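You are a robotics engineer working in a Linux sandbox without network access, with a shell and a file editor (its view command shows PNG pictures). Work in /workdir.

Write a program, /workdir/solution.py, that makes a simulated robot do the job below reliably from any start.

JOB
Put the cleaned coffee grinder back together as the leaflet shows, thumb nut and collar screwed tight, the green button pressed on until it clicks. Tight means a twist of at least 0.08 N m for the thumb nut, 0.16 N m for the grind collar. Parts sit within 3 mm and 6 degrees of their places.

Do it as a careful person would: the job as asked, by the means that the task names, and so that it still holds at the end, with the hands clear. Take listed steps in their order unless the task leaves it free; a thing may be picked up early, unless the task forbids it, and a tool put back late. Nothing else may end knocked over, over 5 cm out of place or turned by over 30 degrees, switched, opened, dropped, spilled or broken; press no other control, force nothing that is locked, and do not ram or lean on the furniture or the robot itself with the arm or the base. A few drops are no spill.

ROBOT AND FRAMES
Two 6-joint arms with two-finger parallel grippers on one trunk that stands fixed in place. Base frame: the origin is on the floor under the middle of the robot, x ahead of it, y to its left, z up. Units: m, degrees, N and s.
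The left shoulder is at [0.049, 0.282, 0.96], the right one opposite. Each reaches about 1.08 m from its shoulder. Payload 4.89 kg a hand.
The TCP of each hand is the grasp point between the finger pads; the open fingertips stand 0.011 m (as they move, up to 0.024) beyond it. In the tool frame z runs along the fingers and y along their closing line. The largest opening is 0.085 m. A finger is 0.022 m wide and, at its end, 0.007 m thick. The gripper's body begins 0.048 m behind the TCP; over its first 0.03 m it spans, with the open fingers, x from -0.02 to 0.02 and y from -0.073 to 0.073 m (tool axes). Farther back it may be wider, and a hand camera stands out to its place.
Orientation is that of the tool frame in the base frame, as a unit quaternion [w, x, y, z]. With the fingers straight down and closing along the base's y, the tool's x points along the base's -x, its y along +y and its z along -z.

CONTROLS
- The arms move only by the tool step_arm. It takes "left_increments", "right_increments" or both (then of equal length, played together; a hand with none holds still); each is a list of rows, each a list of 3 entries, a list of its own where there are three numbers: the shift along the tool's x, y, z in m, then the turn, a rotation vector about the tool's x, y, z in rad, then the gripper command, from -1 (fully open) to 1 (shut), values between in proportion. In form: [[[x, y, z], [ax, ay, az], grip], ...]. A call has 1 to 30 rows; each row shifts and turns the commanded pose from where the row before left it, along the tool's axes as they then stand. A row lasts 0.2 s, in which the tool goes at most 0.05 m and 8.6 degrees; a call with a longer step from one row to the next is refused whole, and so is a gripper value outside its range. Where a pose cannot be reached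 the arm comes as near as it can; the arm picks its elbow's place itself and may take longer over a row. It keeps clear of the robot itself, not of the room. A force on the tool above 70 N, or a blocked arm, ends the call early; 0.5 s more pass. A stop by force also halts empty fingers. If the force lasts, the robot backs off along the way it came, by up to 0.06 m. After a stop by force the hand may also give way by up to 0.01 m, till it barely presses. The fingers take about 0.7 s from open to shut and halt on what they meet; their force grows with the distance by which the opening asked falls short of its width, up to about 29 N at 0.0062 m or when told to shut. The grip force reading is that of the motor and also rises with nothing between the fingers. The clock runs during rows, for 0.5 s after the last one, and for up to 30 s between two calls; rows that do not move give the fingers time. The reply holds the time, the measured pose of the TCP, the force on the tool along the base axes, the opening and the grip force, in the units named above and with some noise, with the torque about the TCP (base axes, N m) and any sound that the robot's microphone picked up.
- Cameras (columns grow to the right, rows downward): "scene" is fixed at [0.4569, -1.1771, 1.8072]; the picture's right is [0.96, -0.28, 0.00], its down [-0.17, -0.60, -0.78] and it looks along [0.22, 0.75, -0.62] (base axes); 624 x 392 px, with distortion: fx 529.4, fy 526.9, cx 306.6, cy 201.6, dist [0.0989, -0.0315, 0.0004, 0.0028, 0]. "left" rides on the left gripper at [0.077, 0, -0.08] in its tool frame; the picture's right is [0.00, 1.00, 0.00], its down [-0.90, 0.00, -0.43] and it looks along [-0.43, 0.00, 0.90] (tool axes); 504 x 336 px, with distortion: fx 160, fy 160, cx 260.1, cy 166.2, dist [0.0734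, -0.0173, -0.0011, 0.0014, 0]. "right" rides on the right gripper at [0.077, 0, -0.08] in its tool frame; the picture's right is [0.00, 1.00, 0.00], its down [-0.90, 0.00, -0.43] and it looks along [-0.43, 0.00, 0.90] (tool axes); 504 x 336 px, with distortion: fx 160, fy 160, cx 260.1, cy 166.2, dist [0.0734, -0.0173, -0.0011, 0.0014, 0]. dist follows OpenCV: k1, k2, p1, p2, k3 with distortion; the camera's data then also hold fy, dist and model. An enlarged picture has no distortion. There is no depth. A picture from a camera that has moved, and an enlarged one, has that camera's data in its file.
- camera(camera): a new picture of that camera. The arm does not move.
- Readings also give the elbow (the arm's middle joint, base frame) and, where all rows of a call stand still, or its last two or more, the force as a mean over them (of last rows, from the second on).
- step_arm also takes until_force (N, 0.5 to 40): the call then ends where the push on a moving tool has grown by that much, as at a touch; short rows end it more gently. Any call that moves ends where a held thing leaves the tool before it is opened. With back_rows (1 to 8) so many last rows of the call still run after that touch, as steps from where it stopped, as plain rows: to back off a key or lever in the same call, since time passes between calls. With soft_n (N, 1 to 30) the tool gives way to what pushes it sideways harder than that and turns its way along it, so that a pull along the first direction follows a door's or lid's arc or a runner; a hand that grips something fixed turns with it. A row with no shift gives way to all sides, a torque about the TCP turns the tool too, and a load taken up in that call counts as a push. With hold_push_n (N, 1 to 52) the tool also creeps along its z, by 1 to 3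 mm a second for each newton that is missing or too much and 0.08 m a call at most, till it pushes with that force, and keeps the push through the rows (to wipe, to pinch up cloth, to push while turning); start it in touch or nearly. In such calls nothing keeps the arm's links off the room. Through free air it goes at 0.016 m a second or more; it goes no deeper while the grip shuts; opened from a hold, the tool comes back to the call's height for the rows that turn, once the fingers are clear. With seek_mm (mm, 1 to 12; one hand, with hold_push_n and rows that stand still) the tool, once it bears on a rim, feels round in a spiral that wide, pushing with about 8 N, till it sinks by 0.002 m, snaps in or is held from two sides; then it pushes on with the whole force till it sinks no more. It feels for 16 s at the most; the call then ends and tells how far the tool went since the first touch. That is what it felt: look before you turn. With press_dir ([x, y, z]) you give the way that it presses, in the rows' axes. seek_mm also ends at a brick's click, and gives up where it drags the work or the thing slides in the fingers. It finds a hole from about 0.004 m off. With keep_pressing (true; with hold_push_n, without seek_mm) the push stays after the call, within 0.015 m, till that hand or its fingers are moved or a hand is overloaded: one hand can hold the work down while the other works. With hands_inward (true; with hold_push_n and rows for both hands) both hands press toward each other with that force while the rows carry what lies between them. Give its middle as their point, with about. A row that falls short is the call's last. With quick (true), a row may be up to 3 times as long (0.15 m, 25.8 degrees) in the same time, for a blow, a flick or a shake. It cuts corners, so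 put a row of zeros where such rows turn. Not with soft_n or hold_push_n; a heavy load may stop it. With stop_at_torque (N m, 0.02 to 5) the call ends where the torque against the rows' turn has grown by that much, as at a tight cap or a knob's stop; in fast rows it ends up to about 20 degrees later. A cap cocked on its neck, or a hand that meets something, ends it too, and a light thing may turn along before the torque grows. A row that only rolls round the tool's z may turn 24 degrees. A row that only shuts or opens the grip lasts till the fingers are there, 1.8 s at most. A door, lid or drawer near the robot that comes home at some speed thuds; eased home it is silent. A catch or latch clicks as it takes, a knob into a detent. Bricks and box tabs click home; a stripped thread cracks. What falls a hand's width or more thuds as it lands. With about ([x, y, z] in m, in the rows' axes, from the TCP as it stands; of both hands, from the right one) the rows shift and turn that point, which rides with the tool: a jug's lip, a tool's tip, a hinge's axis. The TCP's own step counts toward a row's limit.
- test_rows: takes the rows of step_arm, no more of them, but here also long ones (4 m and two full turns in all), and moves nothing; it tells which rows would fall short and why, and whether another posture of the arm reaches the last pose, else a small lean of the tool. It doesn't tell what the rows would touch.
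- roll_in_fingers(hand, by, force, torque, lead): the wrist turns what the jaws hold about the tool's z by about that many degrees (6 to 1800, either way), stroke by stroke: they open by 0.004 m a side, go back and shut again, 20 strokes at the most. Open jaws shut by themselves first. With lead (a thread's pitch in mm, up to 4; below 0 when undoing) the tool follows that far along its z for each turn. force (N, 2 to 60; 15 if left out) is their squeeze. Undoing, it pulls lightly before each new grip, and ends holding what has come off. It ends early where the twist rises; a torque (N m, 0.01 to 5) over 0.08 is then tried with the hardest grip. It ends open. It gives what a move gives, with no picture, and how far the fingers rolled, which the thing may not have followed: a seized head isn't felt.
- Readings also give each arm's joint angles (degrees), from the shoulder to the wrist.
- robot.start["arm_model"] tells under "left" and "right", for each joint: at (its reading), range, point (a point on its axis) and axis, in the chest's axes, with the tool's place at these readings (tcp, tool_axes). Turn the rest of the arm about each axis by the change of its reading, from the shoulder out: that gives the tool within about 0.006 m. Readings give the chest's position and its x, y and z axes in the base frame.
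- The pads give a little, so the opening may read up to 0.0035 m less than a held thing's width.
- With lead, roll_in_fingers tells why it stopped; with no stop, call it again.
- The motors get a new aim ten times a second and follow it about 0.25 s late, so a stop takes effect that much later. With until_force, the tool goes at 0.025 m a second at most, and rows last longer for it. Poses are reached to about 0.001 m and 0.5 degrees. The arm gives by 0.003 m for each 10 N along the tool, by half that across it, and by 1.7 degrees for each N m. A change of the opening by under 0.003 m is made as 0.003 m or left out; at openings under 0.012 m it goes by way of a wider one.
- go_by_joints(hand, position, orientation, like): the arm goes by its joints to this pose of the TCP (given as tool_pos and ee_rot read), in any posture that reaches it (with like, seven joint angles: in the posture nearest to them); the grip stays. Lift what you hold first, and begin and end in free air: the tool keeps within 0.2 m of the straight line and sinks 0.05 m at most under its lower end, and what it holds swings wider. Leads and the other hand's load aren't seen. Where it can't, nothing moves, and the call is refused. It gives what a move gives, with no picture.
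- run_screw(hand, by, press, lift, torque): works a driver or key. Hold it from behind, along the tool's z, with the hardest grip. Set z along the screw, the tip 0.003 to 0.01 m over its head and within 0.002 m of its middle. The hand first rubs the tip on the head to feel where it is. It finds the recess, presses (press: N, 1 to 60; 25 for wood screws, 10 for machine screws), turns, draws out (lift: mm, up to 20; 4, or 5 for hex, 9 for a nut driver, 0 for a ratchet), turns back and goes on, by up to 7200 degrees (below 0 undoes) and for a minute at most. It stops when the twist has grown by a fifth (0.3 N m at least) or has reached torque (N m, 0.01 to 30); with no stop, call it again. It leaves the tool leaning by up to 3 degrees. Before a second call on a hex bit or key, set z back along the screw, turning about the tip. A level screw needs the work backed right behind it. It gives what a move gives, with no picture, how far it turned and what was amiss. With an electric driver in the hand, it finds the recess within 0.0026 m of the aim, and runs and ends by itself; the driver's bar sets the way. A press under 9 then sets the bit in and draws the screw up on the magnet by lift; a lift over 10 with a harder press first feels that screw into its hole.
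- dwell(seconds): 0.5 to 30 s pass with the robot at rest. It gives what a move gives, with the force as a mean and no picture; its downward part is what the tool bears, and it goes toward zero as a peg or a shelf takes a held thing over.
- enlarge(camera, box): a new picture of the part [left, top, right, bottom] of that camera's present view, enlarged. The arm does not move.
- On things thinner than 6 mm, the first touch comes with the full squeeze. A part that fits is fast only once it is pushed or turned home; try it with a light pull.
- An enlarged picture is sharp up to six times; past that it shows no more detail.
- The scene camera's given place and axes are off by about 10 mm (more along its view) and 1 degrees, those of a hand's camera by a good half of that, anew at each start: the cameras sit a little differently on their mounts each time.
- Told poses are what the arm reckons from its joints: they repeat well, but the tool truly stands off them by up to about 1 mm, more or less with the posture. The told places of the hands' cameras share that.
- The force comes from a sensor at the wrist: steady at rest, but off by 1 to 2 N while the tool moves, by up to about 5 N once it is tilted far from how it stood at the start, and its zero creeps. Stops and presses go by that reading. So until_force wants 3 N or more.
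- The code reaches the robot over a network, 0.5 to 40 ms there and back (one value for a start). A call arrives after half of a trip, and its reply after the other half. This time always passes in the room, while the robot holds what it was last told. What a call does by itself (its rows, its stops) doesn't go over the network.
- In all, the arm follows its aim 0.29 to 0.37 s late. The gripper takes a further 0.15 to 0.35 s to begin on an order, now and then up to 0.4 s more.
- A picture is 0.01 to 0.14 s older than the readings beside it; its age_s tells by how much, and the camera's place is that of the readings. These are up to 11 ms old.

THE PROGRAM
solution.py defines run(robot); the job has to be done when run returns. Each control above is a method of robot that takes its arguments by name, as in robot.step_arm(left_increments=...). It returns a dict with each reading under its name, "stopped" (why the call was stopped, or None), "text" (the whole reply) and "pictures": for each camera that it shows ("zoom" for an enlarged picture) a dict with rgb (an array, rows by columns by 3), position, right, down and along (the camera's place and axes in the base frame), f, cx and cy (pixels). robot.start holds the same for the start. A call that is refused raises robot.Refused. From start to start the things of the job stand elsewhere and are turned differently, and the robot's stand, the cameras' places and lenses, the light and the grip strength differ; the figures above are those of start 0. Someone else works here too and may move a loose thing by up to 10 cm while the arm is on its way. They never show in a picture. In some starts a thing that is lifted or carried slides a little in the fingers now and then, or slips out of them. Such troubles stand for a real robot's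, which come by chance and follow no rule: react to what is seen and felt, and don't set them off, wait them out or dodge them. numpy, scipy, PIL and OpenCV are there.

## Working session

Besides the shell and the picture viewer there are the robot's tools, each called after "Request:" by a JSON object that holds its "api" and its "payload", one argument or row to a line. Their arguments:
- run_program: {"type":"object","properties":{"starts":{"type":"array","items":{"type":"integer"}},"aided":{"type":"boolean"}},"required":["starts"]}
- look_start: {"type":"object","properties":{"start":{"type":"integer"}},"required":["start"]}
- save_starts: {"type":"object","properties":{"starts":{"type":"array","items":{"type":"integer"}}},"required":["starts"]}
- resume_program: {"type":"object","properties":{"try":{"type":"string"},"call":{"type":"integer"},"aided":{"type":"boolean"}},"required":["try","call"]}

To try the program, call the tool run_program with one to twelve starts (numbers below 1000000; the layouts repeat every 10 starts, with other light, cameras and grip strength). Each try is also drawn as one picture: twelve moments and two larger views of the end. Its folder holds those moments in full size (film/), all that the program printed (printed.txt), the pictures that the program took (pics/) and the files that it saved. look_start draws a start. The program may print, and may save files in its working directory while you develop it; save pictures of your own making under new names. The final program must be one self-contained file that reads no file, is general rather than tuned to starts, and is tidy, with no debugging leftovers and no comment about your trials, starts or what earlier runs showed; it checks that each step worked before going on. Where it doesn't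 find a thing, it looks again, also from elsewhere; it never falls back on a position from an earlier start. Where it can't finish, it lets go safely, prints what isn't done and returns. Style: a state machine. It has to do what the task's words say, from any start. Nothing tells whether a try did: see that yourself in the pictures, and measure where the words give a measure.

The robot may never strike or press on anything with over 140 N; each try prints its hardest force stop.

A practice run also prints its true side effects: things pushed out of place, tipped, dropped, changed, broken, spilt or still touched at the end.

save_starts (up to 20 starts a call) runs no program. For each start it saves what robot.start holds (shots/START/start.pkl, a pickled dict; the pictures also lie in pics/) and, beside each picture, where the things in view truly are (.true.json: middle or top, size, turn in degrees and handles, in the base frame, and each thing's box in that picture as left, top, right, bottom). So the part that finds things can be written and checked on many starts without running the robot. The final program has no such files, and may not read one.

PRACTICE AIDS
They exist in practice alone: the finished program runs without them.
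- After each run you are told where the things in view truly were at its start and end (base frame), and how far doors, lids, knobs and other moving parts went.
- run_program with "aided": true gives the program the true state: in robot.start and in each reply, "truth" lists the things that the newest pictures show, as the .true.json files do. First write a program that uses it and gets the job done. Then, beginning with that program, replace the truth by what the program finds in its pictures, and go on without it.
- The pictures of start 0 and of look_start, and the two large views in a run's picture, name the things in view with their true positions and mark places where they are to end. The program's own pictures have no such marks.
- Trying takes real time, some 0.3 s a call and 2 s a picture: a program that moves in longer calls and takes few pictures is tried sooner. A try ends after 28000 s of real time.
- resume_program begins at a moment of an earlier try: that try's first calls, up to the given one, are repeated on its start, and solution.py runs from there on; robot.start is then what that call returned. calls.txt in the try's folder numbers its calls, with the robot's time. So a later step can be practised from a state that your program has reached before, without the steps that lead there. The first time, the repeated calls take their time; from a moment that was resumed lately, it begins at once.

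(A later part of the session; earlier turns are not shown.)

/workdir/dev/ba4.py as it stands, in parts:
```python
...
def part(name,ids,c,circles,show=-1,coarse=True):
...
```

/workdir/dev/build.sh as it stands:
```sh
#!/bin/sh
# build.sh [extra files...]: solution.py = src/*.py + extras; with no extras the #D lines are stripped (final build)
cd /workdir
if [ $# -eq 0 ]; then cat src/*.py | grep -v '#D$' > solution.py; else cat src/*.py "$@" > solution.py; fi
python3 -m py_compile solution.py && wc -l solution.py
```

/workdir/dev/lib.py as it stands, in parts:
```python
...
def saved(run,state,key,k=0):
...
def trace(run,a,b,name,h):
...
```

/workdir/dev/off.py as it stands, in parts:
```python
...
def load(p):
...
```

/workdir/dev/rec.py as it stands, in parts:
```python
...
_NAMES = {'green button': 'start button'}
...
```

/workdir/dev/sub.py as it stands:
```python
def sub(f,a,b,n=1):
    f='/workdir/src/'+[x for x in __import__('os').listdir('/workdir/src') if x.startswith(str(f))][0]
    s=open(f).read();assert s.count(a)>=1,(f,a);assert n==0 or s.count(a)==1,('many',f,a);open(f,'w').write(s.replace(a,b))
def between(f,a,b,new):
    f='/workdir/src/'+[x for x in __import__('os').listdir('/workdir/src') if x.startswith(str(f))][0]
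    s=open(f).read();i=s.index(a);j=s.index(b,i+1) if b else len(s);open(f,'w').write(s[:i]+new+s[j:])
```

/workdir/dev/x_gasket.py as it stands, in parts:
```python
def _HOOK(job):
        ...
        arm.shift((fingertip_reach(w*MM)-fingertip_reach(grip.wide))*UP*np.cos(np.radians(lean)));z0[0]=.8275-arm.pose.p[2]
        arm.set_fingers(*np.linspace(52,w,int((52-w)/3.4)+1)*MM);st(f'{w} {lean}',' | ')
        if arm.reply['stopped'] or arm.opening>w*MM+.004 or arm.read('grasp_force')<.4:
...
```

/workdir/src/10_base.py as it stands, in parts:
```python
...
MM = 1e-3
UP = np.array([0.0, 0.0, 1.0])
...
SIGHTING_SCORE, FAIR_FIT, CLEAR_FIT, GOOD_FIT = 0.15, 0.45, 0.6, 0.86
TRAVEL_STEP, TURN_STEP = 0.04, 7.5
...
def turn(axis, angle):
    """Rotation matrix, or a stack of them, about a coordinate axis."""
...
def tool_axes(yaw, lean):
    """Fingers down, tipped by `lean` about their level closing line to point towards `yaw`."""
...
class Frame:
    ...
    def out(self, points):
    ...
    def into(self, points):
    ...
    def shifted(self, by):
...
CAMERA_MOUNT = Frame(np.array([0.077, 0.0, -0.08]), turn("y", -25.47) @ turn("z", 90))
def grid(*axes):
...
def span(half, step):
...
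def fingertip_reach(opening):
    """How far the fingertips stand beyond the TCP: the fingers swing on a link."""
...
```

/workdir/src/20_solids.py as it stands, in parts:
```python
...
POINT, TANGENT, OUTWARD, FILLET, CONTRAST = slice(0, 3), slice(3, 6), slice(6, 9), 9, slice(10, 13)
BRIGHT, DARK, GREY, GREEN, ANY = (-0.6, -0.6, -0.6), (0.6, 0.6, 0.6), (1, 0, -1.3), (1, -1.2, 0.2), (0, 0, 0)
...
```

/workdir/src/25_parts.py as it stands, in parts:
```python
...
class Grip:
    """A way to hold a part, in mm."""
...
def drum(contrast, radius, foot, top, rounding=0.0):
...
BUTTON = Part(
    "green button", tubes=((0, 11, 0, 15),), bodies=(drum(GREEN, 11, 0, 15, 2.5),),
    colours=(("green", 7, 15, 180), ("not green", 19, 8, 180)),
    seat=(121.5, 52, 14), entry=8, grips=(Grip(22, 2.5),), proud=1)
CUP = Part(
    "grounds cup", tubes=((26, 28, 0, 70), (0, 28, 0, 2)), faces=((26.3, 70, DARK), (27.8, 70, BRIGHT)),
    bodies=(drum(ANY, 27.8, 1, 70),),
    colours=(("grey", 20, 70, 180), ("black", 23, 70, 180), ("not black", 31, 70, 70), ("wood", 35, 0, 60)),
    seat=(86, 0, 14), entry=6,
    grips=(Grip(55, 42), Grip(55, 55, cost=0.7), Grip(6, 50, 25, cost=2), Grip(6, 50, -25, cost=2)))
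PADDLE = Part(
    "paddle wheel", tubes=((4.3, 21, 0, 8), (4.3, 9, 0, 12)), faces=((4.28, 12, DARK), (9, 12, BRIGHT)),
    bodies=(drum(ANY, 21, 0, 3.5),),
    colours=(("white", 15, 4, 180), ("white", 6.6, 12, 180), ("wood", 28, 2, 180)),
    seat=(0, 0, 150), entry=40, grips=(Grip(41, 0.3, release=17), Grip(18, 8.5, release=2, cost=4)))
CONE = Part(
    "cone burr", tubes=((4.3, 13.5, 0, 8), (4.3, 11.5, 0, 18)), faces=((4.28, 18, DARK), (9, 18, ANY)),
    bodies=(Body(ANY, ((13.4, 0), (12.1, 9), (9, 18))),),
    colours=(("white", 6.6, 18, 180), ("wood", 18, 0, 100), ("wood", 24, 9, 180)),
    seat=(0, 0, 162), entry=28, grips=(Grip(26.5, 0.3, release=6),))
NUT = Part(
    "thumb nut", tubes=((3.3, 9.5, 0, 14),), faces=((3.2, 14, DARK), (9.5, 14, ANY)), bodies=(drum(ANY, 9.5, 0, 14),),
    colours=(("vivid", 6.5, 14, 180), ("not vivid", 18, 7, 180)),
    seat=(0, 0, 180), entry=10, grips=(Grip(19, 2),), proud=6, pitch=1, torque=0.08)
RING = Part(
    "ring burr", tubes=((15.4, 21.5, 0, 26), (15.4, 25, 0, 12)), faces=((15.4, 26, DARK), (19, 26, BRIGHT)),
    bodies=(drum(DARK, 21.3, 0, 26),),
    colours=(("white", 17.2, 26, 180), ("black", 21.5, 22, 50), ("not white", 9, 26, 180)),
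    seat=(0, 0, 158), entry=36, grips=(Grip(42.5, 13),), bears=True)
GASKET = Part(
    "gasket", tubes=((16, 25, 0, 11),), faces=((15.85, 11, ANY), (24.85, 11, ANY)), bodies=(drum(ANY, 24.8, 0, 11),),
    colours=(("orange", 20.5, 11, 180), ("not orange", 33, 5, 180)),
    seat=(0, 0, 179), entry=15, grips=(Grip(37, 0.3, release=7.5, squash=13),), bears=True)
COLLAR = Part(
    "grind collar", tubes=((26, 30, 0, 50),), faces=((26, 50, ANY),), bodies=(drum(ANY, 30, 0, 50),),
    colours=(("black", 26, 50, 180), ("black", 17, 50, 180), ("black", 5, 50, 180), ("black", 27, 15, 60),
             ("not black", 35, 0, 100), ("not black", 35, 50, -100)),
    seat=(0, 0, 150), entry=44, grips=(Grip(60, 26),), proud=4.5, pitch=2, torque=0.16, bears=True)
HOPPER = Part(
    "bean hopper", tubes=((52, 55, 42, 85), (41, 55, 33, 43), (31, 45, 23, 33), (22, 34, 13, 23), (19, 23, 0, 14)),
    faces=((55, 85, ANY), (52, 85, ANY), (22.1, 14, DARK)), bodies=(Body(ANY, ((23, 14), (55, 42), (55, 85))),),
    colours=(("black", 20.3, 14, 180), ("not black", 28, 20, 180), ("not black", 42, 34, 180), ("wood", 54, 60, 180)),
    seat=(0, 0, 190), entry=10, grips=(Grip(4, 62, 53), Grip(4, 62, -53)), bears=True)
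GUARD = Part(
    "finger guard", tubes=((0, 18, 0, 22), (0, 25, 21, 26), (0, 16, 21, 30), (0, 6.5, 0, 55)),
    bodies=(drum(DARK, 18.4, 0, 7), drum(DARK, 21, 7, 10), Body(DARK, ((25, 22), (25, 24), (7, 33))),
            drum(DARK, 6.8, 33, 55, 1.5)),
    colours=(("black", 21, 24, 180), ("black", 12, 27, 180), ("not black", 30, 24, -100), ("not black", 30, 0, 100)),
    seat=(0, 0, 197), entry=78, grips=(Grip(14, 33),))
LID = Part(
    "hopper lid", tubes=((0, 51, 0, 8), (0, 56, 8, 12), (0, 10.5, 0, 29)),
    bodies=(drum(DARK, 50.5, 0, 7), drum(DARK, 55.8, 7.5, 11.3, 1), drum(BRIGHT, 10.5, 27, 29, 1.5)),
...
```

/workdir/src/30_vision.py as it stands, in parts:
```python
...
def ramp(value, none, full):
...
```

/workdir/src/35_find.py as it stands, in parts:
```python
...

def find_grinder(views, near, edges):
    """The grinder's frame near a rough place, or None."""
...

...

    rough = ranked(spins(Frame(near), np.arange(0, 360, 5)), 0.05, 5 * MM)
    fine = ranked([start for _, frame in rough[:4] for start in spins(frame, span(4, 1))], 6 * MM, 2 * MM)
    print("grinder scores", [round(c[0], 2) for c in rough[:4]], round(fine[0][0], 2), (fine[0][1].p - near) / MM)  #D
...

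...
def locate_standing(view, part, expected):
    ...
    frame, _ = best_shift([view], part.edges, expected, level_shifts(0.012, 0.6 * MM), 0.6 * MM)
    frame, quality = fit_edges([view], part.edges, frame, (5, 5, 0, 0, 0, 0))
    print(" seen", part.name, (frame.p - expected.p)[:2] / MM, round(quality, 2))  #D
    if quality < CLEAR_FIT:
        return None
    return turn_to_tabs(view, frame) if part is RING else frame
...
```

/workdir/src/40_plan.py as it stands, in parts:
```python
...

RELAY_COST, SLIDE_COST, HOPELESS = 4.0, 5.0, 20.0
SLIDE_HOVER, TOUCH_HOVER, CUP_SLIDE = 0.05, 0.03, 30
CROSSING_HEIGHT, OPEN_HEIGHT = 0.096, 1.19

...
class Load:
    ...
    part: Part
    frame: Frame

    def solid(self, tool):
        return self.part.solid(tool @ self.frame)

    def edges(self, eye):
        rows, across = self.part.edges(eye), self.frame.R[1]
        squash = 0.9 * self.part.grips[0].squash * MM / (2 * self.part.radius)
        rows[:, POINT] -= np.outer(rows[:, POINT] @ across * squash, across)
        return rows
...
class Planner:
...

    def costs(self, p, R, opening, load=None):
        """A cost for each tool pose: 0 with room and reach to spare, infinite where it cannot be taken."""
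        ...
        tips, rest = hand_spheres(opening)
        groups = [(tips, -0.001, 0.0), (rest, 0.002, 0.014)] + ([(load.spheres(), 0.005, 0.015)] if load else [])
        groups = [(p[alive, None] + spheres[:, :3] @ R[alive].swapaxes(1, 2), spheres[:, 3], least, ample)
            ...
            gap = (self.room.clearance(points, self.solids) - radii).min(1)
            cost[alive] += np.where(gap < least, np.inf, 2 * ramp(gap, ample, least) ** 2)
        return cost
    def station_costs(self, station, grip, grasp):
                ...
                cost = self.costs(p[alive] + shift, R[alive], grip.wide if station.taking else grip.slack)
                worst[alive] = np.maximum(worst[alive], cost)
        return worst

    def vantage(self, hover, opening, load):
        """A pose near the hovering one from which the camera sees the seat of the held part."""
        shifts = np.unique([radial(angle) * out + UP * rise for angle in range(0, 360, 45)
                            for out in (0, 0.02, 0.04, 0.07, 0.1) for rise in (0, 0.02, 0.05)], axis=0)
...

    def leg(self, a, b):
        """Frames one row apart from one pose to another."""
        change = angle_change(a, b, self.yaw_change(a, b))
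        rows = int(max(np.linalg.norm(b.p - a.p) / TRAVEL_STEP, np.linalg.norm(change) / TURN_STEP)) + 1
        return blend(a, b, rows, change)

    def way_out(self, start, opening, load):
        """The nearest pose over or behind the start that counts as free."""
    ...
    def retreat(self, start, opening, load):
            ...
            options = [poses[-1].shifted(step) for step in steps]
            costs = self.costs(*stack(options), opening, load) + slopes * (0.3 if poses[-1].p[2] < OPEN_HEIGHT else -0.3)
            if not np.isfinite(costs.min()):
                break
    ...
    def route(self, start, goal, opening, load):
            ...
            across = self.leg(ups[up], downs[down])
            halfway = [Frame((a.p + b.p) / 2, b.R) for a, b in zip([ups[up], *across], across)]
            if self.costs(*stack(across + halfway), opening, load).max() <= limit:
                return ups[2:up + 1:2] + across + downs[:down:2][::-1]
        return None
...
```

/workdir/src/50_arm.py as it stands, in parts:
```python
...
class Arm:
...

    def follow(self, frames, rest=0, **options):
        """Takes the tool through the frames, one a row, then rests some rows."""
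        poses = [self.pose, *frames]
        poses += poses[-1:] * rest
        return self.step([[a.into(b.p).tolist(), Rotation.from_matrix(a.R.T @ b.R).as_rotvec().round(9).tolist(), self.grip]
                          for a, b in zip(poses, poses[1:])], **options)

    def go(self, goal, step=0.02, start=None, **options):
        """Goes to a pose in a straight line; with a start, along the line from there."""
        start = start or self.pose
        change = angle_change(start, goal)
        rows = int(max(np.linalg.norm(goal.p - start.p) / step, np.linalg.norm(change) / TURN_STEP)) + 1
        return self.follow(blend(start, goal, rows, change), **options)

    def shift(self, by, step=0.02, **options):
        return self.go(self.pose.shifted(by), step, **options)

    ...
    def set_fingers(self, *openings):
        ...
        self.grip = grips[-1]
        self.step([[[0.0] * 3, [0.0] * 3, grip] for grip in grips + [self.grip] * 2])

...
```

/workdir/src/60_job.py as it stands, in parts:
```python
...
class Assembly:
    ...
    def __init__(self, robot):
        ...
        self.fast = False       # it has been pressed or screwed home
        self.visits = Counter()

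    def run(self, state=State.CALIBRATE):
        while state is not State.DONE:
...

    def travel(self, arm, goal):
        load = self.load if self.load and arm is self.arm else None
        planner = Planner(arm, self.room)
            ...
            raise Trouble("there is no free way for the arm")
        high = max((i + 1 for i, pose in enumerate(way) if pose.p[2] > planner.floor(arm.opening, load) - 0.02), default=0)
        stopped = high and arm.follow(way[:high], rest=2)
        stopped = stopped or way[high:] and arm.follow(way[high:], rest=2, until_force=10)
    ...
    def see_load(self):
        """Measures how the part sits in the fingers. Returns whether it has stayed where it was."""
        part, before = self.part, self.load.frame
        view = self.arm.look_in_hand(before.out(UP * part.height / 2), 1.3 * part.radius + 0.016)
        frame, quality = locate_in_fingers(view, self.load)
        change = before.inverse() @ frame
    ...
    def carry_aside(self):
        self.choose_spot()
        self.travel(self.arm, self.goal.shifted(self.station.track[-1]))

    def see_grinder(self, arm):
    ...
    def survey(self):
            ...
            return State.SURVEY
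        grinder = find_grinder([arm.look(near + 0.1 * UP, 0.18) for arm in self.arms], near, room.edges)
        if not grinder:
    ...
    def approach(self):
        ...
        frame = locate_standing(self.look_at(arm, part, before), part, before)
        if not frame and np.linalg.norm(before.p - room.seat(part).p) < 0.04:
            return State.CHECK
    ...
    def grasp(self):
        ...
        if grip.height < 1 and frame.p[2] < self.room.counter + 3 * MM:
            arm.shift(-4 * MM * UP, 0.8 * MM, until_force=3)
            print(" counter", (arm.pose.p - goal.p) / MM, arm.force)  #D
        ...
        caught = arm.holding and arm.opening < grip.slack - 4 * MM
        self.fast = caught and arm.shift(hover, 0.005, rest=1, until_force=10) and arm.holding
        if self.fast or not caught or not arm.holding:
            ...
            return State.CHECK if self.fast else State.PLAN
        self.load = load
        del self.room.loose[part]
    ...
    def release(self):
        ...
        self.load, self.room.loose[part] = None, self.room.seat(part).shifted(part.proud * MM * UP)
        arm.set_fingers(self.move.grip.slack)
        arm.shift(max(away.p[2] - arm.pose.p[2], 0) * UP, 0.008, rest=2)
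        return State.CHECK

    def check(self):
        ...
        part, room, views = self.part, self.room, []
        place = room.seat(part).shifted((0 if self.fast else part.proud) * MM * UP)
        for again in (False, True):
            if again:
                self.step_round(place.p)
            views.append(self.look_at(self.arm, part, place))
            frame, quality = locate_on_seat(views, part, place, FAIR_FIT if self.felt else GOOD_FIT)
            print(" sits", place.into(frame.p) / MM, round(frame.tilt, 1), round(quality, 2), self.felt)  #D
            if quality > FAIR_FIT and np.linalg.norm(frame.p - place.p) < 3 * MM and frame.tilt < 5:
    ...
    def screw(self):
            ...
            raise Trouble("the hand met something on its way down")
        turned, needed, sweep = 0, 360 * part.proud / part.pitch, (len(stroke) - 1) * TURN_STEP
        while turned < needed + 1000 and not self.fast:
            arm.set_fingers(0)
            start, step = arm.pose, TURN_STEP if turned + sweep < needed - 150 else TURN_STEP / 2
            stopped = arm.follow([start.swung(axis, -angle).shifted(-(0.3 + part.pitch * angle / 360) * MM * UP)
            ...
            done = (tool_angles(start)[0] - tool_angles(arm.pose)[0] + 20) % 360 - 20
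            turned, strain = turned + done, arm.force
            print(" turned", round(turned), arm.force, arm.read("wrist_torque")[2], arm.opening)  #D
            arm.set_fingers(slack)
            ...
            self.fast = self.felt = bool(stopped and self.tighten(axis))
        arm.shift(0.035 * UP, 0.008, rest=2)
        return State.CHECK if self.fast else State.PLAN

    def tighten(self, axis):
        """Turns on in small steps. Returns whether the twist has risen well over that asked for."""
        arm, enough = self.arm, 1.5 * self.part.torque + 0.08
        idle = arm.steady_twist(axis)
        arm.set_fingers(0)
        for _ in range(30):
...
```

```bash
cd /workdir; python3 - <<'E'
import sys; sys.path.insert(0,'dev')
from sub import *
# cup model, z freedom
sub(25,'''faces=((26.3, 70, DARK), (27.8, 70, BRIGHT)),
    bodies=(drum(ANY, 27.8, 1, 70),),''','''faces=((26.4, 70, DARK), (28, 70, BRIGHT)),
    bodies=(drum(ANY, 28, 1, 70),),''')
sub(35,'''    frame, quality = fit_edges([view], part.edges, frame, (5, 5, 0, 0, 0, 0))
''','''    frame, quality = fit_edges([view], part.edges, frame, (5, 5, 0.5, 0, 0, 0))
    frame = frame.shifted((expected.p - frame.p) * UP)
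''')
sub(35,'''    if quality < CLEAR_FIT:
''','''    if quality < (FAIR_FIT if np.linalg.norm(frame.p - expected.p) < 2 * MM else CLEAR_FIT):
''')
sub(25,'Grip(37, 0.3, release=7.5, squash=13)','Grip(36, 0.3, release=7.5, squash=14)')
# grinder re-survey
between(35,'def find_grinder','    fine = ranked','''def find_grinder(views, near, edges, before):
    """The grinder's frame near a rough place, or None. If it was seen before, it still faces much the same way."""
    plate = grid(np.linspace(70, 130, 5), span(60, 20), [14]) * MM

    def ranked(starts, half, step):
        found = [best_shift(views, edges, start, level_shifts(half, step), step) for start in starts]
        found = [(score - (not before) * max(view.share("wood", frame.out(plate)) for view in views), frame)
                 for frame, score in found]
        return sorted(found, key=lambda candidate: -candidate[0])

    rough = ranked(spins(Frame(near), before.yaw + span(40, 5) if before else np.arange(0, 360, 5)), 0.05, 5 * MM)
''')
sub(60,'for arm in self.arms], near, room.edges)','for arm in self.arms], near, room.edges, room.grinder)')
# planner margins and sight
sub(40,'def costs(self, p, R, opening, load=None):','def costs(self, p, R, opening, load=None, berth=0.0):')
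sub(40,'groups = [(tips, -0.001, 0.0), (rest, 0.002, 0.014)] +','groups = [(tips, -0.001, 0.0), (rest, 0.002, 0.014)] +')
sub(40,'''            cost[alive] += np.where(gap < least, np.inf, 2 * ramp(gap, ample, least) ** 2)''',
'''            cost[alive] += np.where(gap < least + np.resize(berth, len(p))[alive], np.inf, 2 * ramp(gap, ample, least) ** 2)''')
sub(40,'''                worst[alive] = np.maximum(worst[alive], cost)
        return worst
''','''                worst[alive] = np.maximum(worst[alive], cost)
        if station.taking:
            sight = np.linspace(station.frame.p + 6 * MM * UP, p + station.track[-1] + R @ CAMERA_MOUNT.p, 24)
            worst += BLIND_COST * (self.room.clearance(sight, self.solids).min(0) < 4 * MM)
        return worst
''')
sub(40,'RELAY_COST, SLIDE_COST, HOPELESS = 4.0, 5.0, 20.0','RELAY_COST, SLIDE_COST, BLIND_COST, HOPELESS = 4.0, 5.0, 3.0, 20.0')
sub(40,'CROSSING_HEIGHT, OPEN_HEIGHT = 0.096, 1.19','CROSSING_HEIGHT, OPEN_HEIGHT, BERTH = 0.096, 1.19, 0.013')
sub(40,'''            costs = self.costs(*stack(options), opening, load) + slopes * (0.3 if poses[-1].p[2] < OPEN_HEIGHT else -0.3)
''','''            costs = np.minimum(self.costs(*stack(options), opening, load, BERTH), self.costs(*stack(options), opening, load) + 3)
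            costs += slopes * (0.3 if poses[-1].p[2] < OPEN_HEIGHT else -0.3)
''')
sub(40,'''            halfway = [Frame((a.p + b.p) / 2, b.R) for a, b in zip([ups[up], *across], across)]
            if self.costs(*stack(across + halfway), opening, load).max() <= limit:
''','''            p, R = stack(self.leg(ups[up], downs[down], 3))
            berth = np.minimum(np.linalg.norm([p - start.p, p - goal.p], axis=2).min(0) / 3, BERTH)
            if self.costs(p, R, opening, load, berth).max() <= limit:
''')
sub(40,'''    def leg(self, a, b):
        """Frames one row apart from one pose to another."""''','''    def leg(self, a, b, per_row=1):
        """Frames from one pose to another, so many to a row."""''')
sub(40,'''        return blend(a, b, rows, change)

    def way_out''','''        return blend(a, b, rows * per_row, change)

    def way_out''')
# squash from the real opening
sub(40,'''    frame: Frame

    def solid(self, tool):''','''    frame: Frame
    squash: float = 0  # the share of its width by which it is squeezed

    def solid(self, tool):''')
sub(40,'''        squash = 0.9 * self.part.grips[0].squash * MM / (2 * self.part.radius)
        rows[:, POINT] -= np.outer(rows[:, POINT] @ across * squash, across)''','''        rows[:, POINT] -= np.outer(rows[:, POINT] @ across * self.squash, across)''')
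sub(60,'''        part, before = self.part, self.load.frame
''','''        part, before = self.part, self.load.frame
        self.load.squash = 0.9 * max(1 - self.arm.opening / (2 * part.radius), 0) * bool(self.move.grip.squash)
''')
# follow
between(50,'    def follow(self','    def go(self','''    def follow(self, frames, rest=0, **options):
        """Takes the tool through the frames, one a row unless that is too far, then rests some rows."""
        poses = [self.pose]
        for frame in frames:
            change = angle_change(poses[-1], frame)
            rows = int(max(np.linalg.norm(frame.p - poses[-1].p) / 0.049, np.linalg.norm(change) / 8.4)) + 1
            poses += blend(poses[-1], frame, rows, change)
        poses += poses[-1:] * rest
        stopped = self.step([[a.into(b.p).tolist(), Rotation.from_matrix(a.R.T @ b.R).as_rotvec().round(9).tolist(), self.grip]
                             for a, b in zip(poses, poses[1:])], **options)
        if stopped and "left the tool" in stopped and self.holding:
            gaps = [np.linalg.norm(frame.p - self.pose.p) + 0.1 * np.linalg.norm(frame.R - self.pose.R) for frame in frames]
            return self.follow(frames[np.argmin(gaps):], rest, **options) if gaps else None
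        return stopped

''')
sub(50,'''        self.step([[[0.0] * 3, [0.0] * 3, grip] for grip in grips + [self.grip] * 2])''','''        if self.step([[[0.0] * 3, [0.0] * 3, grip] for grip in grips + [self.grip] * 2]):
            self.follow([], rest=3)''')
# travel guard with load
sub(60,'''        high = max((i + 1 for i, pose in enumerate(way) if pose.p[2] > planner.floor(arm.opening, load) - 0.02), default=0)
''','''        brisk = way[:-1] if wary else way
        high = max((i + 1 for i, pose in enumerate(brisk) if pose.p[2] > planner.floor(arm.opening, load) - 0.02), default=0)
''')
sub(60,'''    def travel(self, arm, goal):
''','''    def travel(self, arm, goal, wary=False):
        """Takes the hand to a pose. It feels its way among the loose parts, and over the last stretch if wary."""
''')
sub(60,'''        self.travel(self.arm, self.goal.shifted(self.station.track[-1]))
        return State.SLIDE_IN''','''        self.travel(self.arm, self.goal.shifted(self.station.track[-1]), wary=True)
        return State.SLIDE_IN''')
# counter touch
between(60,'            arm.shift(-4 * MM * UP, 0.8 * MM, until_force=3)','        arm.set_fingers(*np.linspace','''            growth = fingertip_reach(grip.width * MM) - fingertip_reach(grip.wide)
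            arm.shift(-(growth + 4 * MM) * UP, MM, until_force=3)
            print(" counter", (arm.pose.p - goal.p) / MM, arm.force)  #D
            arm.shift(-growth * arm.pose.R[2, 2] * UP)
''')
between(60,'        self.fast = caught and arm.shift','        self.load = load','''        stuck = caught and arm.shift(hover, 0.005, rest=1, until_force=10) and arm.holding
        self.fast = bool(stuck and not part.pitch)
        if stuck or not caught or not arm.holding:
            self.room.misses[grip, self.move.lean] += 1
            arm.set_fingers(grip.wide)
            arm.go(goal.shifted(hover), 0.01, rest=2)
            return State.PLAN if not (stuck and self.near_seat(frame)) else State.SCREW if part.pitch else State.CHECK
        self.turned = 0
''')
sub(60,'if not frame and np.linalg.norm(before.p - room.seat(part).p) < 0.04:','if not frame and self.near_seat(before):')
sub(60,'''    def travel(self, arm, goal, wary=False):''','''    def near_seat(self, frame):
        return np.linalg.norm(frame.p - self.room.seat(self.part).p) < 0.04

    def travel(self, arm, goal, wary=False):''')
sub(60,'''        self.visits = Counter()

    def run''','''        self.turned = 0         # how far it has been screwed down
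        self.visits = Counter()

    def run''')
sub(60,'''        turned, needed, sweep = 0, 360 * part.proud / part.pitch, (len(stroke) - 1) * TURN_STEP
        while turned < needed + 1000 and not self.fast:''','''        needed, sweep = 360 * part.proud / part.pitch, (len(stroke) - 1) * TURN_STEP
        most = max(needed, self.turned) + 1000
        while self.turned < most and not self.fast:''')
sub(60,'TURN_STEP if turned + sweep','TURN_STEP if self.turned + sweep')
sub(60,'''            turned, strain = turned + done, arm.force
            print(" turned", round(turned),''','''            self.turned, strain = self.turned + done, arm.force
            print(" turned", round(self.turned),''')
sub(60,'''        arm.shift(0.035 * UP, 0.008, rest=2)
        return State.CHECK if self.fast else State.PLAN

    def tighten''','''        room.grinder = Frame(axis, room.grinder.R)
        arm.shift(0.035 * UP, 0.008, rest=2)
        return State.CHECK if self.fast else State.PLAN

    def tighten''')
sub(60,'''        idle = arm.steady_twist(axis)
''','''        start, idle = arm.pose, arm.steady_twist(axis)
''')
sub(60,'''        arm.set_fingers(self.move.grip.slack)
        return tight''','''        arm.set_fingers(self.move.grip.slack)
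        if not tight:
            arm.go(start, rest=1)
        return tight''')
between(60,'        place = room.seat(part).shifted((0 if self.fast','            views.append(self.look_at','''        for again in (False, True):
            if again:
                self.step_round(room.seat(part).p)
                self.see_grinder(self.arm)
            place = room.seat(part).shifted((0 if self.fast else part.proud) * MM * UP)
''')
E
dev/build.sh dev/rec.py; cat dev/t_plan.py; cd dev; ./py <<'E'
import lib
j=saved('029_start49','approach',266);arm=j.move.arm;P=Planner(arm,j.room);part=j.part;b=j.room.loose[part]
goal=(b@j.move.grasp).shifted(loose_station(part,j.move.grip,b,True).track[-1]);t=time.time()
for f in P.route(arm.pose,goal,j.move.grip.wide,None): print(f.p/MM,end=' ')
print(time.time()-t)
j=saved('029_start48','plan',112);m=plan_move(j.room,j.arms,NUT);print(m.arm.side,m.cost,tool_angles(j.room.loose[NUT]@m.grasp))
E
```

```text
1945 solution.py
from lib import *
for s in map(int,sys.argv[1:]) if sys.argv[1:] else range(10):
    room,S=true_room(s);rb=Obj();rb.start=S;arms=[Arm(rb,'left'),Arm(rb,'right')];t=time.time();out=[]
    for k in range(2):
        m=plan_slide(room,arms)
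        if not m.arm: break
        g=m.spot;out.append(f'SLIDE {m.arm.side} {-tool_angles(m.grasp)[1]:.0f} mid {(g.out((.04,0,0))-room.grinder.out((.04,0,0)))[:2]/MM} {wrap(g.yaw-room.grinder.yaw):.0f} c={m.cost:.1f}');room.grinder=g
    t1=time.time()
    for part in LEAFLET_ORDER:
        r=room.at_step(part);m=plan_move(r,arms,part)
        out.append(f"{part.name.split()[-1] if 'burr' not in part.name else part.name[:4]}:{m.arm.side[0]}{-tool_angles(m.grasp)[1]:.0f}({m.cost:.1f}){'R' if m.spot else ''}{'p' if m.grip.offset and part is CUP else ''}" if m.arm else part.name+':NONE')
    print(s,round(t1-t),round(time.time()-t1),*out)
[ 774.12  133.24 1052.26] [ 757.74  167.39 1039.93] [ 741.37  201.53 1027.59] [ 724.99  235.67 1015.25] [724.99 235.67 975.25] [724.99 235.67 935.25] [724.99 235.67 895.25] 0.2254643440246582
right 0.46438947707568634 [-127.5   20.     0. ]
```

```bash
cd /workdir/dev; ./py <<'E'
trace('029_start41',61,65,'grounds cup','left');trace('029_start46',397,402,'hopper lid','right')
E
cd ..; python3 dev/pp.py 029_start41:73,74,75,76; sed -n 1,12p dev/pp.py
```

```text
61 grasp:gr [958.8 101.1 886.7] [-165.   30.    0.] 0.056 30.9 [1.0, -0.5, 1.7] [-10.1   -0.54  28.47] 0 [0.822, 0.892]
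62 grasp:gr [958.7 102.  939.8] [-165.   30.    0.] 0.056 30.9 [0.5, 0.3, -0.9] [-10.27   0.35  28.49] 0 [0.875, 0.945]
63 carry:gr [ 877.5   64.5 1033.3] [-165.   30.    0.] 0.0 23.9 [1.0, 0.2, -0.1] [   4.86 -123.86  214.11] 90 [0.811, 0.889]
64 recover: [ 877.5   64.4 1033.3] [-165.   30.    0.] 0.0 24.4 [0.6, 0.1, 0.0] [   5.   -124.37  213.88] 90 [0.811, 0.889]
65 survey:g [ 478.8  498.7 1200.5] [15.  0.  0.] 0.0 24.3 [0.6, -0.8, -0.1] [-384.19 -401.88  348.94] 90 [0.811, 0.889]
397 grasp:ho [ 768.7 -516.2  863.3] [-127.   30.    0.] 0.0218 32.5 [-0.5, 0.0, 0.1] [-7.37  0.13 26.13] 0 [0.822, 0.851]
398 grasp:ho [ 768.6 -515.8  902.3] [-127.   30.    0.] 0.0218 32.6 [-0.5, 0.5, -1.1] [-8.11 -0.35 25.7 ] 0 [0.861, 0.89]
399 carry:ho [ 762.1 -439.2 1004.8] [-128.   30.    0.] 0.0 26.3 [-0.6, -0.1, -0.1] [-123.2    60.76  124.52] 0 [0.822, 0.851]
400 recover: [ 762.2 -439.1 1005. ] [-128.   30.    0.] 0.0 26.5 [-0.6, 0.5, -0.1] [-123.84   60.81  124.18] 0 [0.822, 0.851]
401 survey:h [ 480.  -498.4 1200.1] [-15.  -0.  -0.] 0.0 26.5 [0.1, 0.0, 0.0] [-295.47   65.98  364.6 ] 0 [0.822, 0.851]
402 survey:h [ 479.8 -498.5 1200.2] [-15.  -0.  -0.] 0.0 26.7 [0.2, 0.0, 0.2] [-295.64   66.13  364.7 ] 0 [0.822, 0.851]
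"""pp.py RUN:N ... -> /tmp/m.png of those views"""
import sys,pickle,glob,os,cv2
sys.path.insert(0,'/workdir/dev');from mont import mont
F=[]
for a in sys.argv[1:]:
    run,ns=a.split(':');R=pickle.load(open(glob.glob(f'/workdir/runs/{run}')[0]+'/rec.pkl','rb'))
    for n in ns.split(','):
        v=min(R['views'],key=lambda v:abs(v['n']-int(n)));im=cv2.imdecode(v['pic']['rgb'],1)[:,:,::-1].copy();cv2.putText(im,f"{run[-3:]} {v['n']} {v['state']}",(3,18),0,.6,(0,255,255),1);F.append(im)
W=int(os.environ.get('W',336));mont(F,'/tmp/m.png',min(len(F),1520//W),float(os.environ.get('G',.6)),(W,W*2//3))
```

```bash
cd /workdir; cat > dev/x_drop.py <<'E'
def _HOOK(job):
    rng=np.random.default_rng(int(abs(job.robot.start['pictures']['left']['cx'])*1000))
    job.calibrate();job.visits[State.SURVEY,None]=1;job.visits[State.SEARCH,None]=1;job.survey();job.visits[State.SEARCH,None]=1;job.search();room=job.room
    T=lambda p: job.robot.truth[_NAMES.get(p.name,p.name)]
    def sync():
        for p in LEAFLET_ORDER:
            t=T(p)
            if t['centre'][2]>.8: room.loose[p]=Frame(np.r_[t['centre'][:2],room.counter],turn('z',t['yaw']+90))
            else: room.loose.pop(p,None)
    for rnd in range(3):
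        for part in (NUT,CONE,BUTTON,PADDLE,GASKET,RING,GUARD,COLLAR,CUP,LID,HOPPER):
            sync()
            if T(part)['tilt']>3 or part not in room.loose or T(part)['foot_top_z'][0]>.825: continue
            job.part=part;job.robot.state='drop';job.load=None
            job.move=plan_move(room,job.arms,part)
            if not job.move.arm: continue
            arm=job.arm;f=room.loose[part];move=job.move
            try:
                job.park(arm);arm.set_fingers(move.grip.wide)
                job.travel(arm,(f@move.grasp).shifted(loose_station(part,move.grip,f,True).track[-1]))
                if Assembly.grasp(job) is not State.CARRY: continue
                job.choose_target();way=Planner(arm,room).route(arm.pose,job.goal.shifted(job.station.track[-1]),arm.opening,job.load)
                if not way: way=[arm.pose.shifted(.03*UP)]
                k=int(rng.integers(0,4));poses=[arm.pose]+way[:k+3];poses+=poses[-1:]*(k+6-len(poses));g=1-2*min(.085,arm.opening+.008+move.grip.squash*MM)/.085
                arm.step([[a.into(b.p).tolist(),Rotation.from_matrix(a.R.T@b.R).as_rotvec().round(9).tolist(),g if i>=k else arm.grip] for i,(a,b) in enumerate(zip(poses,poses[1:]))])
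                arm.grip=g;job.load=None;arm.follow([],rest=10);t=T(part)
                print('\nDROP',part.name,'k',k,'tilt',t['tilt'],'moved',((np.array(t['centre'])-f.p)/MM).round(),arm.sounds[-4:]);arm.sounds=''
            except (Trouble,job.robot.Refused) as e:
                print('\nDROP trouble',e);job.load=None;arm.set_fingers(move.grip.wide)
    job.part=None
    for k in (1,3):
        job.visits[State.SEARCH,None]=k;job.take_stance(State.SEARCH);sync();job.robot.state=f'tile{k}'
        for arm in job.arms:
            for x in (.66,.93):
                for y in (-.17,.17): arm.look(np.array([x,arm.pose.p[1]+y,room.counter]),.16)
        for p in list(room.loose):
            if T(p)['tilt']>3:
                c=np.array(T(p)['centre']);arm=min(job.arms,key=lambda a:np.linalg.norm(a.pose.p-c));job.robot.state=f'far:{p.name}';arm.look(c,1.3*max(p.radius,p.height/2)+.02)
    for p in list(room.loose):
        if T(p)['tilt']>3:
            c=np.array(T(p)['centre']);arm=job.arms[int(c[1]<room.grinder.p[1])];job.robot.state=f'near:{p.name}'
            for yaws in ((0,30,-30,60,-60),(170,-170,140,-140,110,-110)):
                poses=[Frame(np.r_[c[:2],.95]+[dx,0,0],tool_axes(y,l)) for dx in (0,-.05,-.1) for l in (0,20,-20) for y in yaws]
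                ok=Planner(arm,room).costs(*stack(poses),.085)<3
                if ok.any():
                    try: job.park(arm);job.travel(arm,poses[ok.argmax()]);arm.look(c,1.3*max(p.radius,p.height/2)+.02)
                    except Trouble: pass
    print('END',{p.name:T(p)['tilt'] for p in LEAFLET_ORDER})
E
dev/build.sh dev/rec.py dev/x_drop.py
```

```text
1993 solution.py
```

Request:
{"api": "run_program", "payload": {
  "starts": [53,54,50,55],
  "aided": true
}}

```text
start 53: the program ran to its end; ended at 608 s after 275 calls; force stops 0; side effects: grinder collar on the floor; grinder hopper was dropped, not set down; grinder lid was dropped, not set down; picture: runs/033_start53/film.png
truly, at the start (base frame, m): grinder body middle [0.736, -0.103, 0.917], turned -98.0 degrees; paddle wheel middle [0.943, -0.124, 0.828], turned -55.0 degrees; cone burr middle [0.801, 0.029, 0.831], turned -63.0 degrees; ring burr middle [0.92, 0.197, 0.835], turned 102.0 degrees; gasket middle [0.771, 0.264, 0.827], turned -87.0 degrees; bean hopper middle [0.674, -0.278, 0.864], turned -85.0 degrees; finger guard middle [0.936, 0.083, 0.849], turned 27.0 degrees; hopper lid middle [0.62, -0.617, 0.836], turned 76.0 degrees; grounds cup middle [0.905, 0.333, 0.857], turned -126.0 degrees; thumb nut middle [0.626, -0.383, 0.829], turned 29.0 degrees; grind collar middle [0.652, 0.098, 0.847], turned -73.0 degrees; start button middle [0.728, 0.167, 0.829], turned 28.0 degrees
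truly, at the end (base frame, m): grinder body middle [0.736, -0.103, 0.917], turned -98.0 degrees; paddle wheel middle [0.899, -0.13, 0.828], turned -55.0 degrees; cone burr middle [0.85, 0.037, 0.831], turned -93.0 degrees; ring burr middle [0.963, 0.168, 0.843], turned 166.0 degrees; gasket middle [0.734, 0.225, 0.827], turned -98.0 degrees; bean hopper middle [0.733, -0.29, 0.867], turned -89.0 degrees; finger guard middle [0.824, 0.045, 0.841], turned -75.0 degrees; hopper lid middle [0.651, -0.46, 0.836], turned 84.0 degrees; grounds cup middle [0.822, 0.108, 0.85], turned 35.0 degrees; thumb nut middle [0.736, -0.4, 0.829], turned 139.0 degrees; grind collar middle [0.478, -1.926, 0.03], turned -112.0 degrees; start button middle [0.704, 0.156, 0.833], turned 102.0 degrees; leaflet middle [0.859, -0.486, 0.955], turned -97.0 degrees; top guest drawer middle [0.674, -0.491, 0.693], slid to 0.0 (shut 0.0, open 0.306); top plan drawer middle [0.723, -0.074, 0.693], slid to 0.0 (shut 0.0, open 0.306)
truly, parts that move: top guest drawer slides from 0 (shut) to 306 (open) mm: 0 at the start, 0 to 0 on the way, 0 at the end; top plan drawer slides from 0 (shut) to 306 (open) mm: 0 at the start, 0 to 0 on the way, 0 at the end; third guest drawer slides from 0 (shut) to 306 (open) mm: 0 at the start, 0 to 0 on the way, 0 at the end; top workshop drawer slides from 0 (shut) to 306 (open) mm: 0 at the start, 0 to 0 on the way, 0 at the end; third plan drawer slides from 0 (shut) to 306 (open) mm: 0 at the start, 0 to 0 on the way, 0 at the end; third workshop drawer slides from 0 (shut) to 306 (open) mm: 0 at the start, 0 to 0 on the way, 0 at the end; top spare drawer slides from 0 (shut) to 306 (open) mm: 0 at the start, 0 to 0 on the way, 0 at the end
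last near:bean hopper calls 275 time 608.4 cpu 40

start 54: the program ran to its end; ended at 483 s after 232 calls; force stops 0; side effects: grinder hopper on the floor; grinder cone was dropped, not set down; grinder lid was dropped, not set down; picture: runs/033_start54/film.png
truly, at the start (base frame, m): grinder body middle [0.793, 0.203, 0.917], turned -82.0 degrees; paddle wheel middle [0.98, 0.251, 0.828], turned 77.0 degrees; cone burr middle [0.732, 0.579, 0.831], turned -163.0 degrees; ring burr middle [0.598, 0.583, 0.835], turned -4.0 degrees; gasket middle [0.637, 0.33, 0.827], turned -74.0 degrees; bean hopper middle [0.736, 0.014, 0.864], turned -65.0 degrees; finger guard middle [0.733, 0.345, 0.849], turned 144.0 degrees; hopper lid middle [0.77, -0.127, 0.836], turned -72.0 degrees; grounds cup middle [0.683, 0.436, 0.857], turned -57.0 degrees; thumb nut middle [0.861, -0.207, 0.829], turned -106.0 degrees; grind collar middle [0.848, 0.365, 0.847], turned 49.0 degrees; start button middle [0.776, 0.495, 0.829], turned 120.0 degrees
truly, at the end (base frame, m): 
truly, parts that move: top guest drawer slides from 0 (shut) to 306 (open) mm: 0 at the start, 0 to 0 on the way, 0 at the end; third guest drawer slides from 0 (shut) to 306 (open) mm: 0 at the start, 0 to 0 on the way, 0 at the end; top spare drawer slides from 0 (shut) to 306 (open) mm: 0 at the start, 0 to 0 on the way, 0 at the end; top workshop drawer slides from 0 (shut) to 306 (open) mm: 0 at the start, 0 to 0 on the way, 0 at the end; top plan drawer slides from 0 (shut) to 306 (open) mm: 0 at the start, 0 to 0 on the way, 0 at the end; third workshop drawer slides from 0 (shut) to 306 (open) mm: 0 at the start, 0 to 0 on the way, 0 at the end; third plan drawer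 slides from 0 (shut) to 306 (open) mm: 0 at the start, 0 to 0 on the way, 0 at the end
last near:cone burr calls 232 time 483.2 cpu 42

start 50: the program ran to its end; ended at 712 s after 314 calls; force stops 0; side effects: grinder cone on the floor; grinder hopper on the floor; grinder lid was dropped, not set down; grinder cone was dropped, not set down; picture: runs/033_start50/film.png
truly, at the start (base frame, m): grinder body middle [0.762, -0.008, 0.917], turned 81.0 degrees; paddle wheel middle [0.906, 0.119, 0.828], turned 94.0 degrees; cone burr middle [0.662, 0.183, 0.831], turned -159.0 degrees; ring burr middle [0.879, 0.443, 0.835], turned 49.0 degrees; gasket middle [0.847, 0.344, 0.827], turned -137.0 degrees; bean hopper middle [0.751, -0.294, 0.864], turned 88.0 degrees; finger guard middle [0.908, 0.214, 0.849], turned 73.0 degrees; hopper lid middle [0.81, -0.542, 0.836], turned -64.0 degrees; grounds cup middle [0.968, 0.05, 0.857], turned -6.0 degrees; thumb nut middle [0.837, -0.399, 0.829], turned 148.0 degrees; grind collar middle [0.7, 0.387, 0.847], turned -159.0 degrees; start button middle [0.758, 0.159, 0.829], turned 58.0 degrees
truly, at the end (base frame, m): grinder body middle [0.762, -0.008, 0.917], turned 81.0 degrees; paddle wheel middle [0.838, 0.104, 0.836], turned 9.0 degrees; cone burr middle [0.716, -0.455, 0.014], turned -50.0 degrees; ring burr middle [0.877, 0.446, 0.835], turned 43.0 degrees; gasket middle [0.854, 0.297, 0.827], turned 41.0 degrees; bean hopper middle [0.367, -0.496, 0.045], turned 176.0 degrees; finger guard middle [0.943, 0.297, 0.842], turned -153.0 degrees; hopper lid middle [0.779, -0.363, 0.836], turned -61.0 degrees; grounds cup middle [1.018, 0.022, 0.85], turned 100.0 degrees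; thumb nut middle [0.804, -0.196, 0.829], turned 125.0 degrees; grind collar middle [0.824, 0.442, 0.847], turned 44.0 degrees; start button middle [0.815, 0.092, 0.829], turned 116.0 degrees; top workshop drawer middle [0.694, 0.406, 0.693], slid to 0.0 (shut 0.0, open 0.306); top plan drawer middle [0.742, -0.011, 0.693], slid to -0.0 (shut 0.0, open 0.306)
truly, parts that move: top guest drawer slides from 0 (shut) to 306 (open) mm: 0 at the start, 0 to 0 on the way, 0 at the end; third guest drawer slides from 0 (shut) to 306 (open) mm: 0 at the start, 0 to 0 on the way, 0 at the end; top plan drawer slides from 0 (shut) to 306 (open) mm: 0 at the start, 0 to 0 on the way, -0 at the end; top workshop drawer slides from 0 (shut) to 306 (open) mm: 0 at the start, 0 to 0 on the way, 0 at the end; third plan drawer slides from 0 (shut) to 306 (open) mm: 0 at the start, 0 to 0 on the way, 0 at the end; third workshop drawer slides from 0 (shut) to 306 (open) mm: 0 at the start, 0 to 0 on the way, 0 at the end; top spare drawer slides from 0 (shut) to 306 (open) mm: 0 at the start, 0 to 0 on the way, 0 at the end
last near:finger guard calls 314 time 712.4 cpu 50

start 55: the program ran to its end; ended at 595 s after 276 calls; force stops 0; side effects: grinder burr was dropped, not set down; grinder lid was dropped, not set down; picture: runs/033_start55/film.png
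truly, at the start (base frame, m): grinder body middle [0.795, -0.243, 0.917], turned 82.0 degrees; paddle wheel middle [0.843, 0.034, 0.828], turned 123.0 degrees; cone burr middle [0.806, 0.219, 0.831], turned 40.0 degrees; ring burr middle [0.823, -0.085, 0.835], turned 165.0 degrees; gasket middle [1.014, -0.002, 0.827], turned -164.0 degrees; bean hopper middle [0.677, -0.461, 0.864], turned 69.0 degrees; finger guard middle [0.727, 0.148, 0.849], turned 75.0 degrees; hopper lid middle [0.627, -0.636, 0.836], turned 177.0 degrees; grounds cup middle [0.907, -0.099, 0.857], turned 96.0 degrees; thumb nut middle [0.662, -0.198, 0.829], turned -79.0 degrees; grind collar middle [0.984, 0.194, 0.847], turned -129.0 degrees; start button middle [0.846, -0.033, 0.829], turned -164.0 degrees
truly, at the end (base frame, m): grinder body middle [0.795, -0.243, 0.917], turned 82.0 degrees; paddle wheel middle [0.838, 0.004, 0.828], turned 132.0 degrees; cone burr middle [0.823, 0.212, 0.836], turned 74.0 degrees; ring burr middle [0.734, -0.143, 0.843], turned -164.0 degrees; gasket middle [1.041, 0.005, 0.827], turned -34.0 degrees; bean hopper middle [0.607, -0.435, 0.866], turned -113.0 degrees; finger guard middle [0.77, 0.136, 0.842], turned -137.0 degrees; hopper lid middle [0.638, -0.509, 0.836], turned 179.0 degrees; grounds cup middle [0.974, -0.15, 0.85], turned 56.0 degrees; thumb nut middle [0.661, -0.197, 0.831], turned -98.0 degrees; grind collar middle [1.018, 0.186, 0.852], turned -61.0 degrees; start button middle [0.864, -0.018, 0.829], turned 57.0 degrees; top plan drawer middle [0.743, -0.202, 0.693], slid to 0.0 (shut 0.0, open 0.306); third plan drawer middle [0.743, -0.202, 0.513], slid to 0.0 (shut 0.0, open 0.306); top workshop drawer middle [0.814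, 0.212, 0.693], slid to 0.0 (shut 0.0, open 0.306)
truly, parts that move: top plan drawer slides from 0 (shut) to 306 (open) mm: 0 at the start, 0 to 0 on the way, 0 at the end; third plan drawer slides from 0 (shut) to 306 (open) mm: 0 at the start, 0 to 0 on the way, 0 at the end; top guest drawer slides from 0 (shut) to 306 (open) mm: 0 at the start, 0 to 0 on the way, 0 at the end; top workshop drawer slides from 0 (shut) to 306 (open) mm: 0 at the start, 0 to 0 on the way, 0 at the end; third workshop drawer slides from 0 (shut) to 306 (open) mm: 0 at the start, 0 to 0 on the way, 0 at the end; third guest drawer slides from 0 (shut) to 306 (open) mm: 0 at the start, 0 to 0 on the way, 0 at the end
last near:ring burr calls 276 time 594.6 cpu 43
```

```bash
cd /workdir; cat runs/033_*/log.txt | grep '^DROP' | sed 's/  */ /g; s/DROP //; s/moved //; s/\. / /g; s/ thud//' | sort -s -k1,2 | awk -F' k ' '{a[$1]=a[$1] " | " $2} END{for(k in a) print k, a[k]}' | sed 's/tilt //g' | cut -c1-420; grep -h -e END -e Error runs/033_*/log.txt
```

```text
ring burr  | 0 0 [-1 0 13.]  | 0 0 [-1 1 13.]  | 1 0 [-2 1 13.]  | 0 0 [ 2 1 13.]  | 3 90 [ 41 -30 21.]  | 0 0 [ 1 1 12.]  | 2 0 [ 0 0 50.] | 0 0 [-10 -16 12.]  | 3 0 [ -7 -38 12.] | 2 90 [-72 -4 20.]
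grind collar  | 2 180 [124 55 25.] | 2 90 [-226 -835 -792.] | 2 0 [ 10 -28 24.] | 3 0 [ 0 0 24.] | 2 90 [34 -8 29.]
grounds cup  | 2 91 [ 50 -28 28.]  | 2 0 [ 1 1 88.] | 2 90 [-63 -23 27.] | 2 90 [ 67 -51 27.] 
gasket  | 0 0 [-5 -1 5.]  | 0 0 [ 3 -1 5.]  | 3 180 [ 9 -45 5.] | 0 0 [6 0 5.]  | 2 0 [0 0 5.] | 0 180 [ 10 -43 4.]  | 0 180 [27 7 4.] 
finger guard  | 3 0 [-50 -9 27.] | 2 0 [144 26 27.] | 2 121 [-59 66 20.] | 3 121 [-77 -2 20.] | 3 121 [-37 -43 19.] | 3 121 [ 43 -12 19.]
cone burr  | 0 0 [1 1 9.]  | 2 90 [ 53 -639 -808.] | 0 180 [49 9 9.]  | 0 0 [0 2 8.]  | 3 180 [ 26 -98 8.] | 0 90 [17 -7 13.] 
thumb nut  | 1 0 [-3 10 7.] | 3 0 [ -7 136 7.] | 3 0 [-23 57 7.] | 1 0 [2 9 7.] | 1 0 [0 0 7.] | 1 90 [ 30 -17 8.] | 1 0 [1 0 6.] | 3 0 [14 -3 6.] | 0 90 [-16 4 8.] 
hopper lid  | 2 0 [-21 81 14.] | 3 0 [-12 101 14.] | 1 0 [ 2 -3 14.]  | 2 0 [ 0 0 14.] | 3 0 [ 38 101 14.] | 2 0 [17 37 14.] | 2 0 [-14 42 13.] | 3 0 [ 0 0 13.] | 2 0 [29 35 13.] | 3 0 [ 1 1 13.]  | 3 0 [-19 91 13.] 
green button  | 0 0 [-4 1 7.]  | 3 180 [ 74 -63 7.] | 0 87 [-24 -11 11.]  | 0 180 [52 25 6.]  | 0 180 [18 15 6.] 
bean hopper  | 1 56 [-366 -186 -776.] | 0 54 [ 12 -55 45.] | 1 54 [-520 549 -778.] | 1 54 [ 23 -46 44.] 
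trouble the hand met something on its way down  | 
paddle wheel  | 0 0 [2 9 6.]  | 3 0 [-44 -28 6.] | 1 26 [-26 4 14.]  | 0 0 [-1 1 6.]  | 3 0 [0 0 6.] | 0 0 [ 6 -5 6.]  | 0 0 [-37 -50 5.]  | 0 0 [-3 -6 5.]  | 2 0 [ -3 -27 5.] | 0 0 [1 3 5.] 
END {'green button': 180, 'grounds cup': 91, 'paddle wheel': 26, 'cone burr': 90, 'thumb nut': 0, 'ring burr': 0, 'gasket': 180, 'grind collar': 180, 'bean hopper': 54, 'finger guard': 121, 'hopper lid': 0}
END {'green button': 87, 'grounds cup': 91, 'paddle wheel': 0, 'cone burr': 180, 'thumb nut': 180, 'ring burr': 90, 'gasket': 180, 'grind collar': 90, 'bean hopper': 54, 'finger guard': 121, 'hopper lid': 0}
END {'green button': 180, 'grounds cup': 90, 'paddle wheel': 0, 'cone burr': 180, 'thumb nut': 90, 'ring burr': 0, 'gasket': 180, 'grind collar': 0, 'bean hopper': 54, 'finger guard': 121, 'hopper lid': 0}
END {'green button': 180, 'grounds cup': 90, 'paddle wheel': 0, 'cone burr': 90, 'thumb nut': 90, 'ring burr': 90, 'gasket': 180, 'grind collar': 90, 'bean hopper': 56, 'finger guard': 121, 'hopper lid': 0}
```

```bash
cd /workdir
dev/build.sh dev/rec.py
```

```text
1945 solution.py
```

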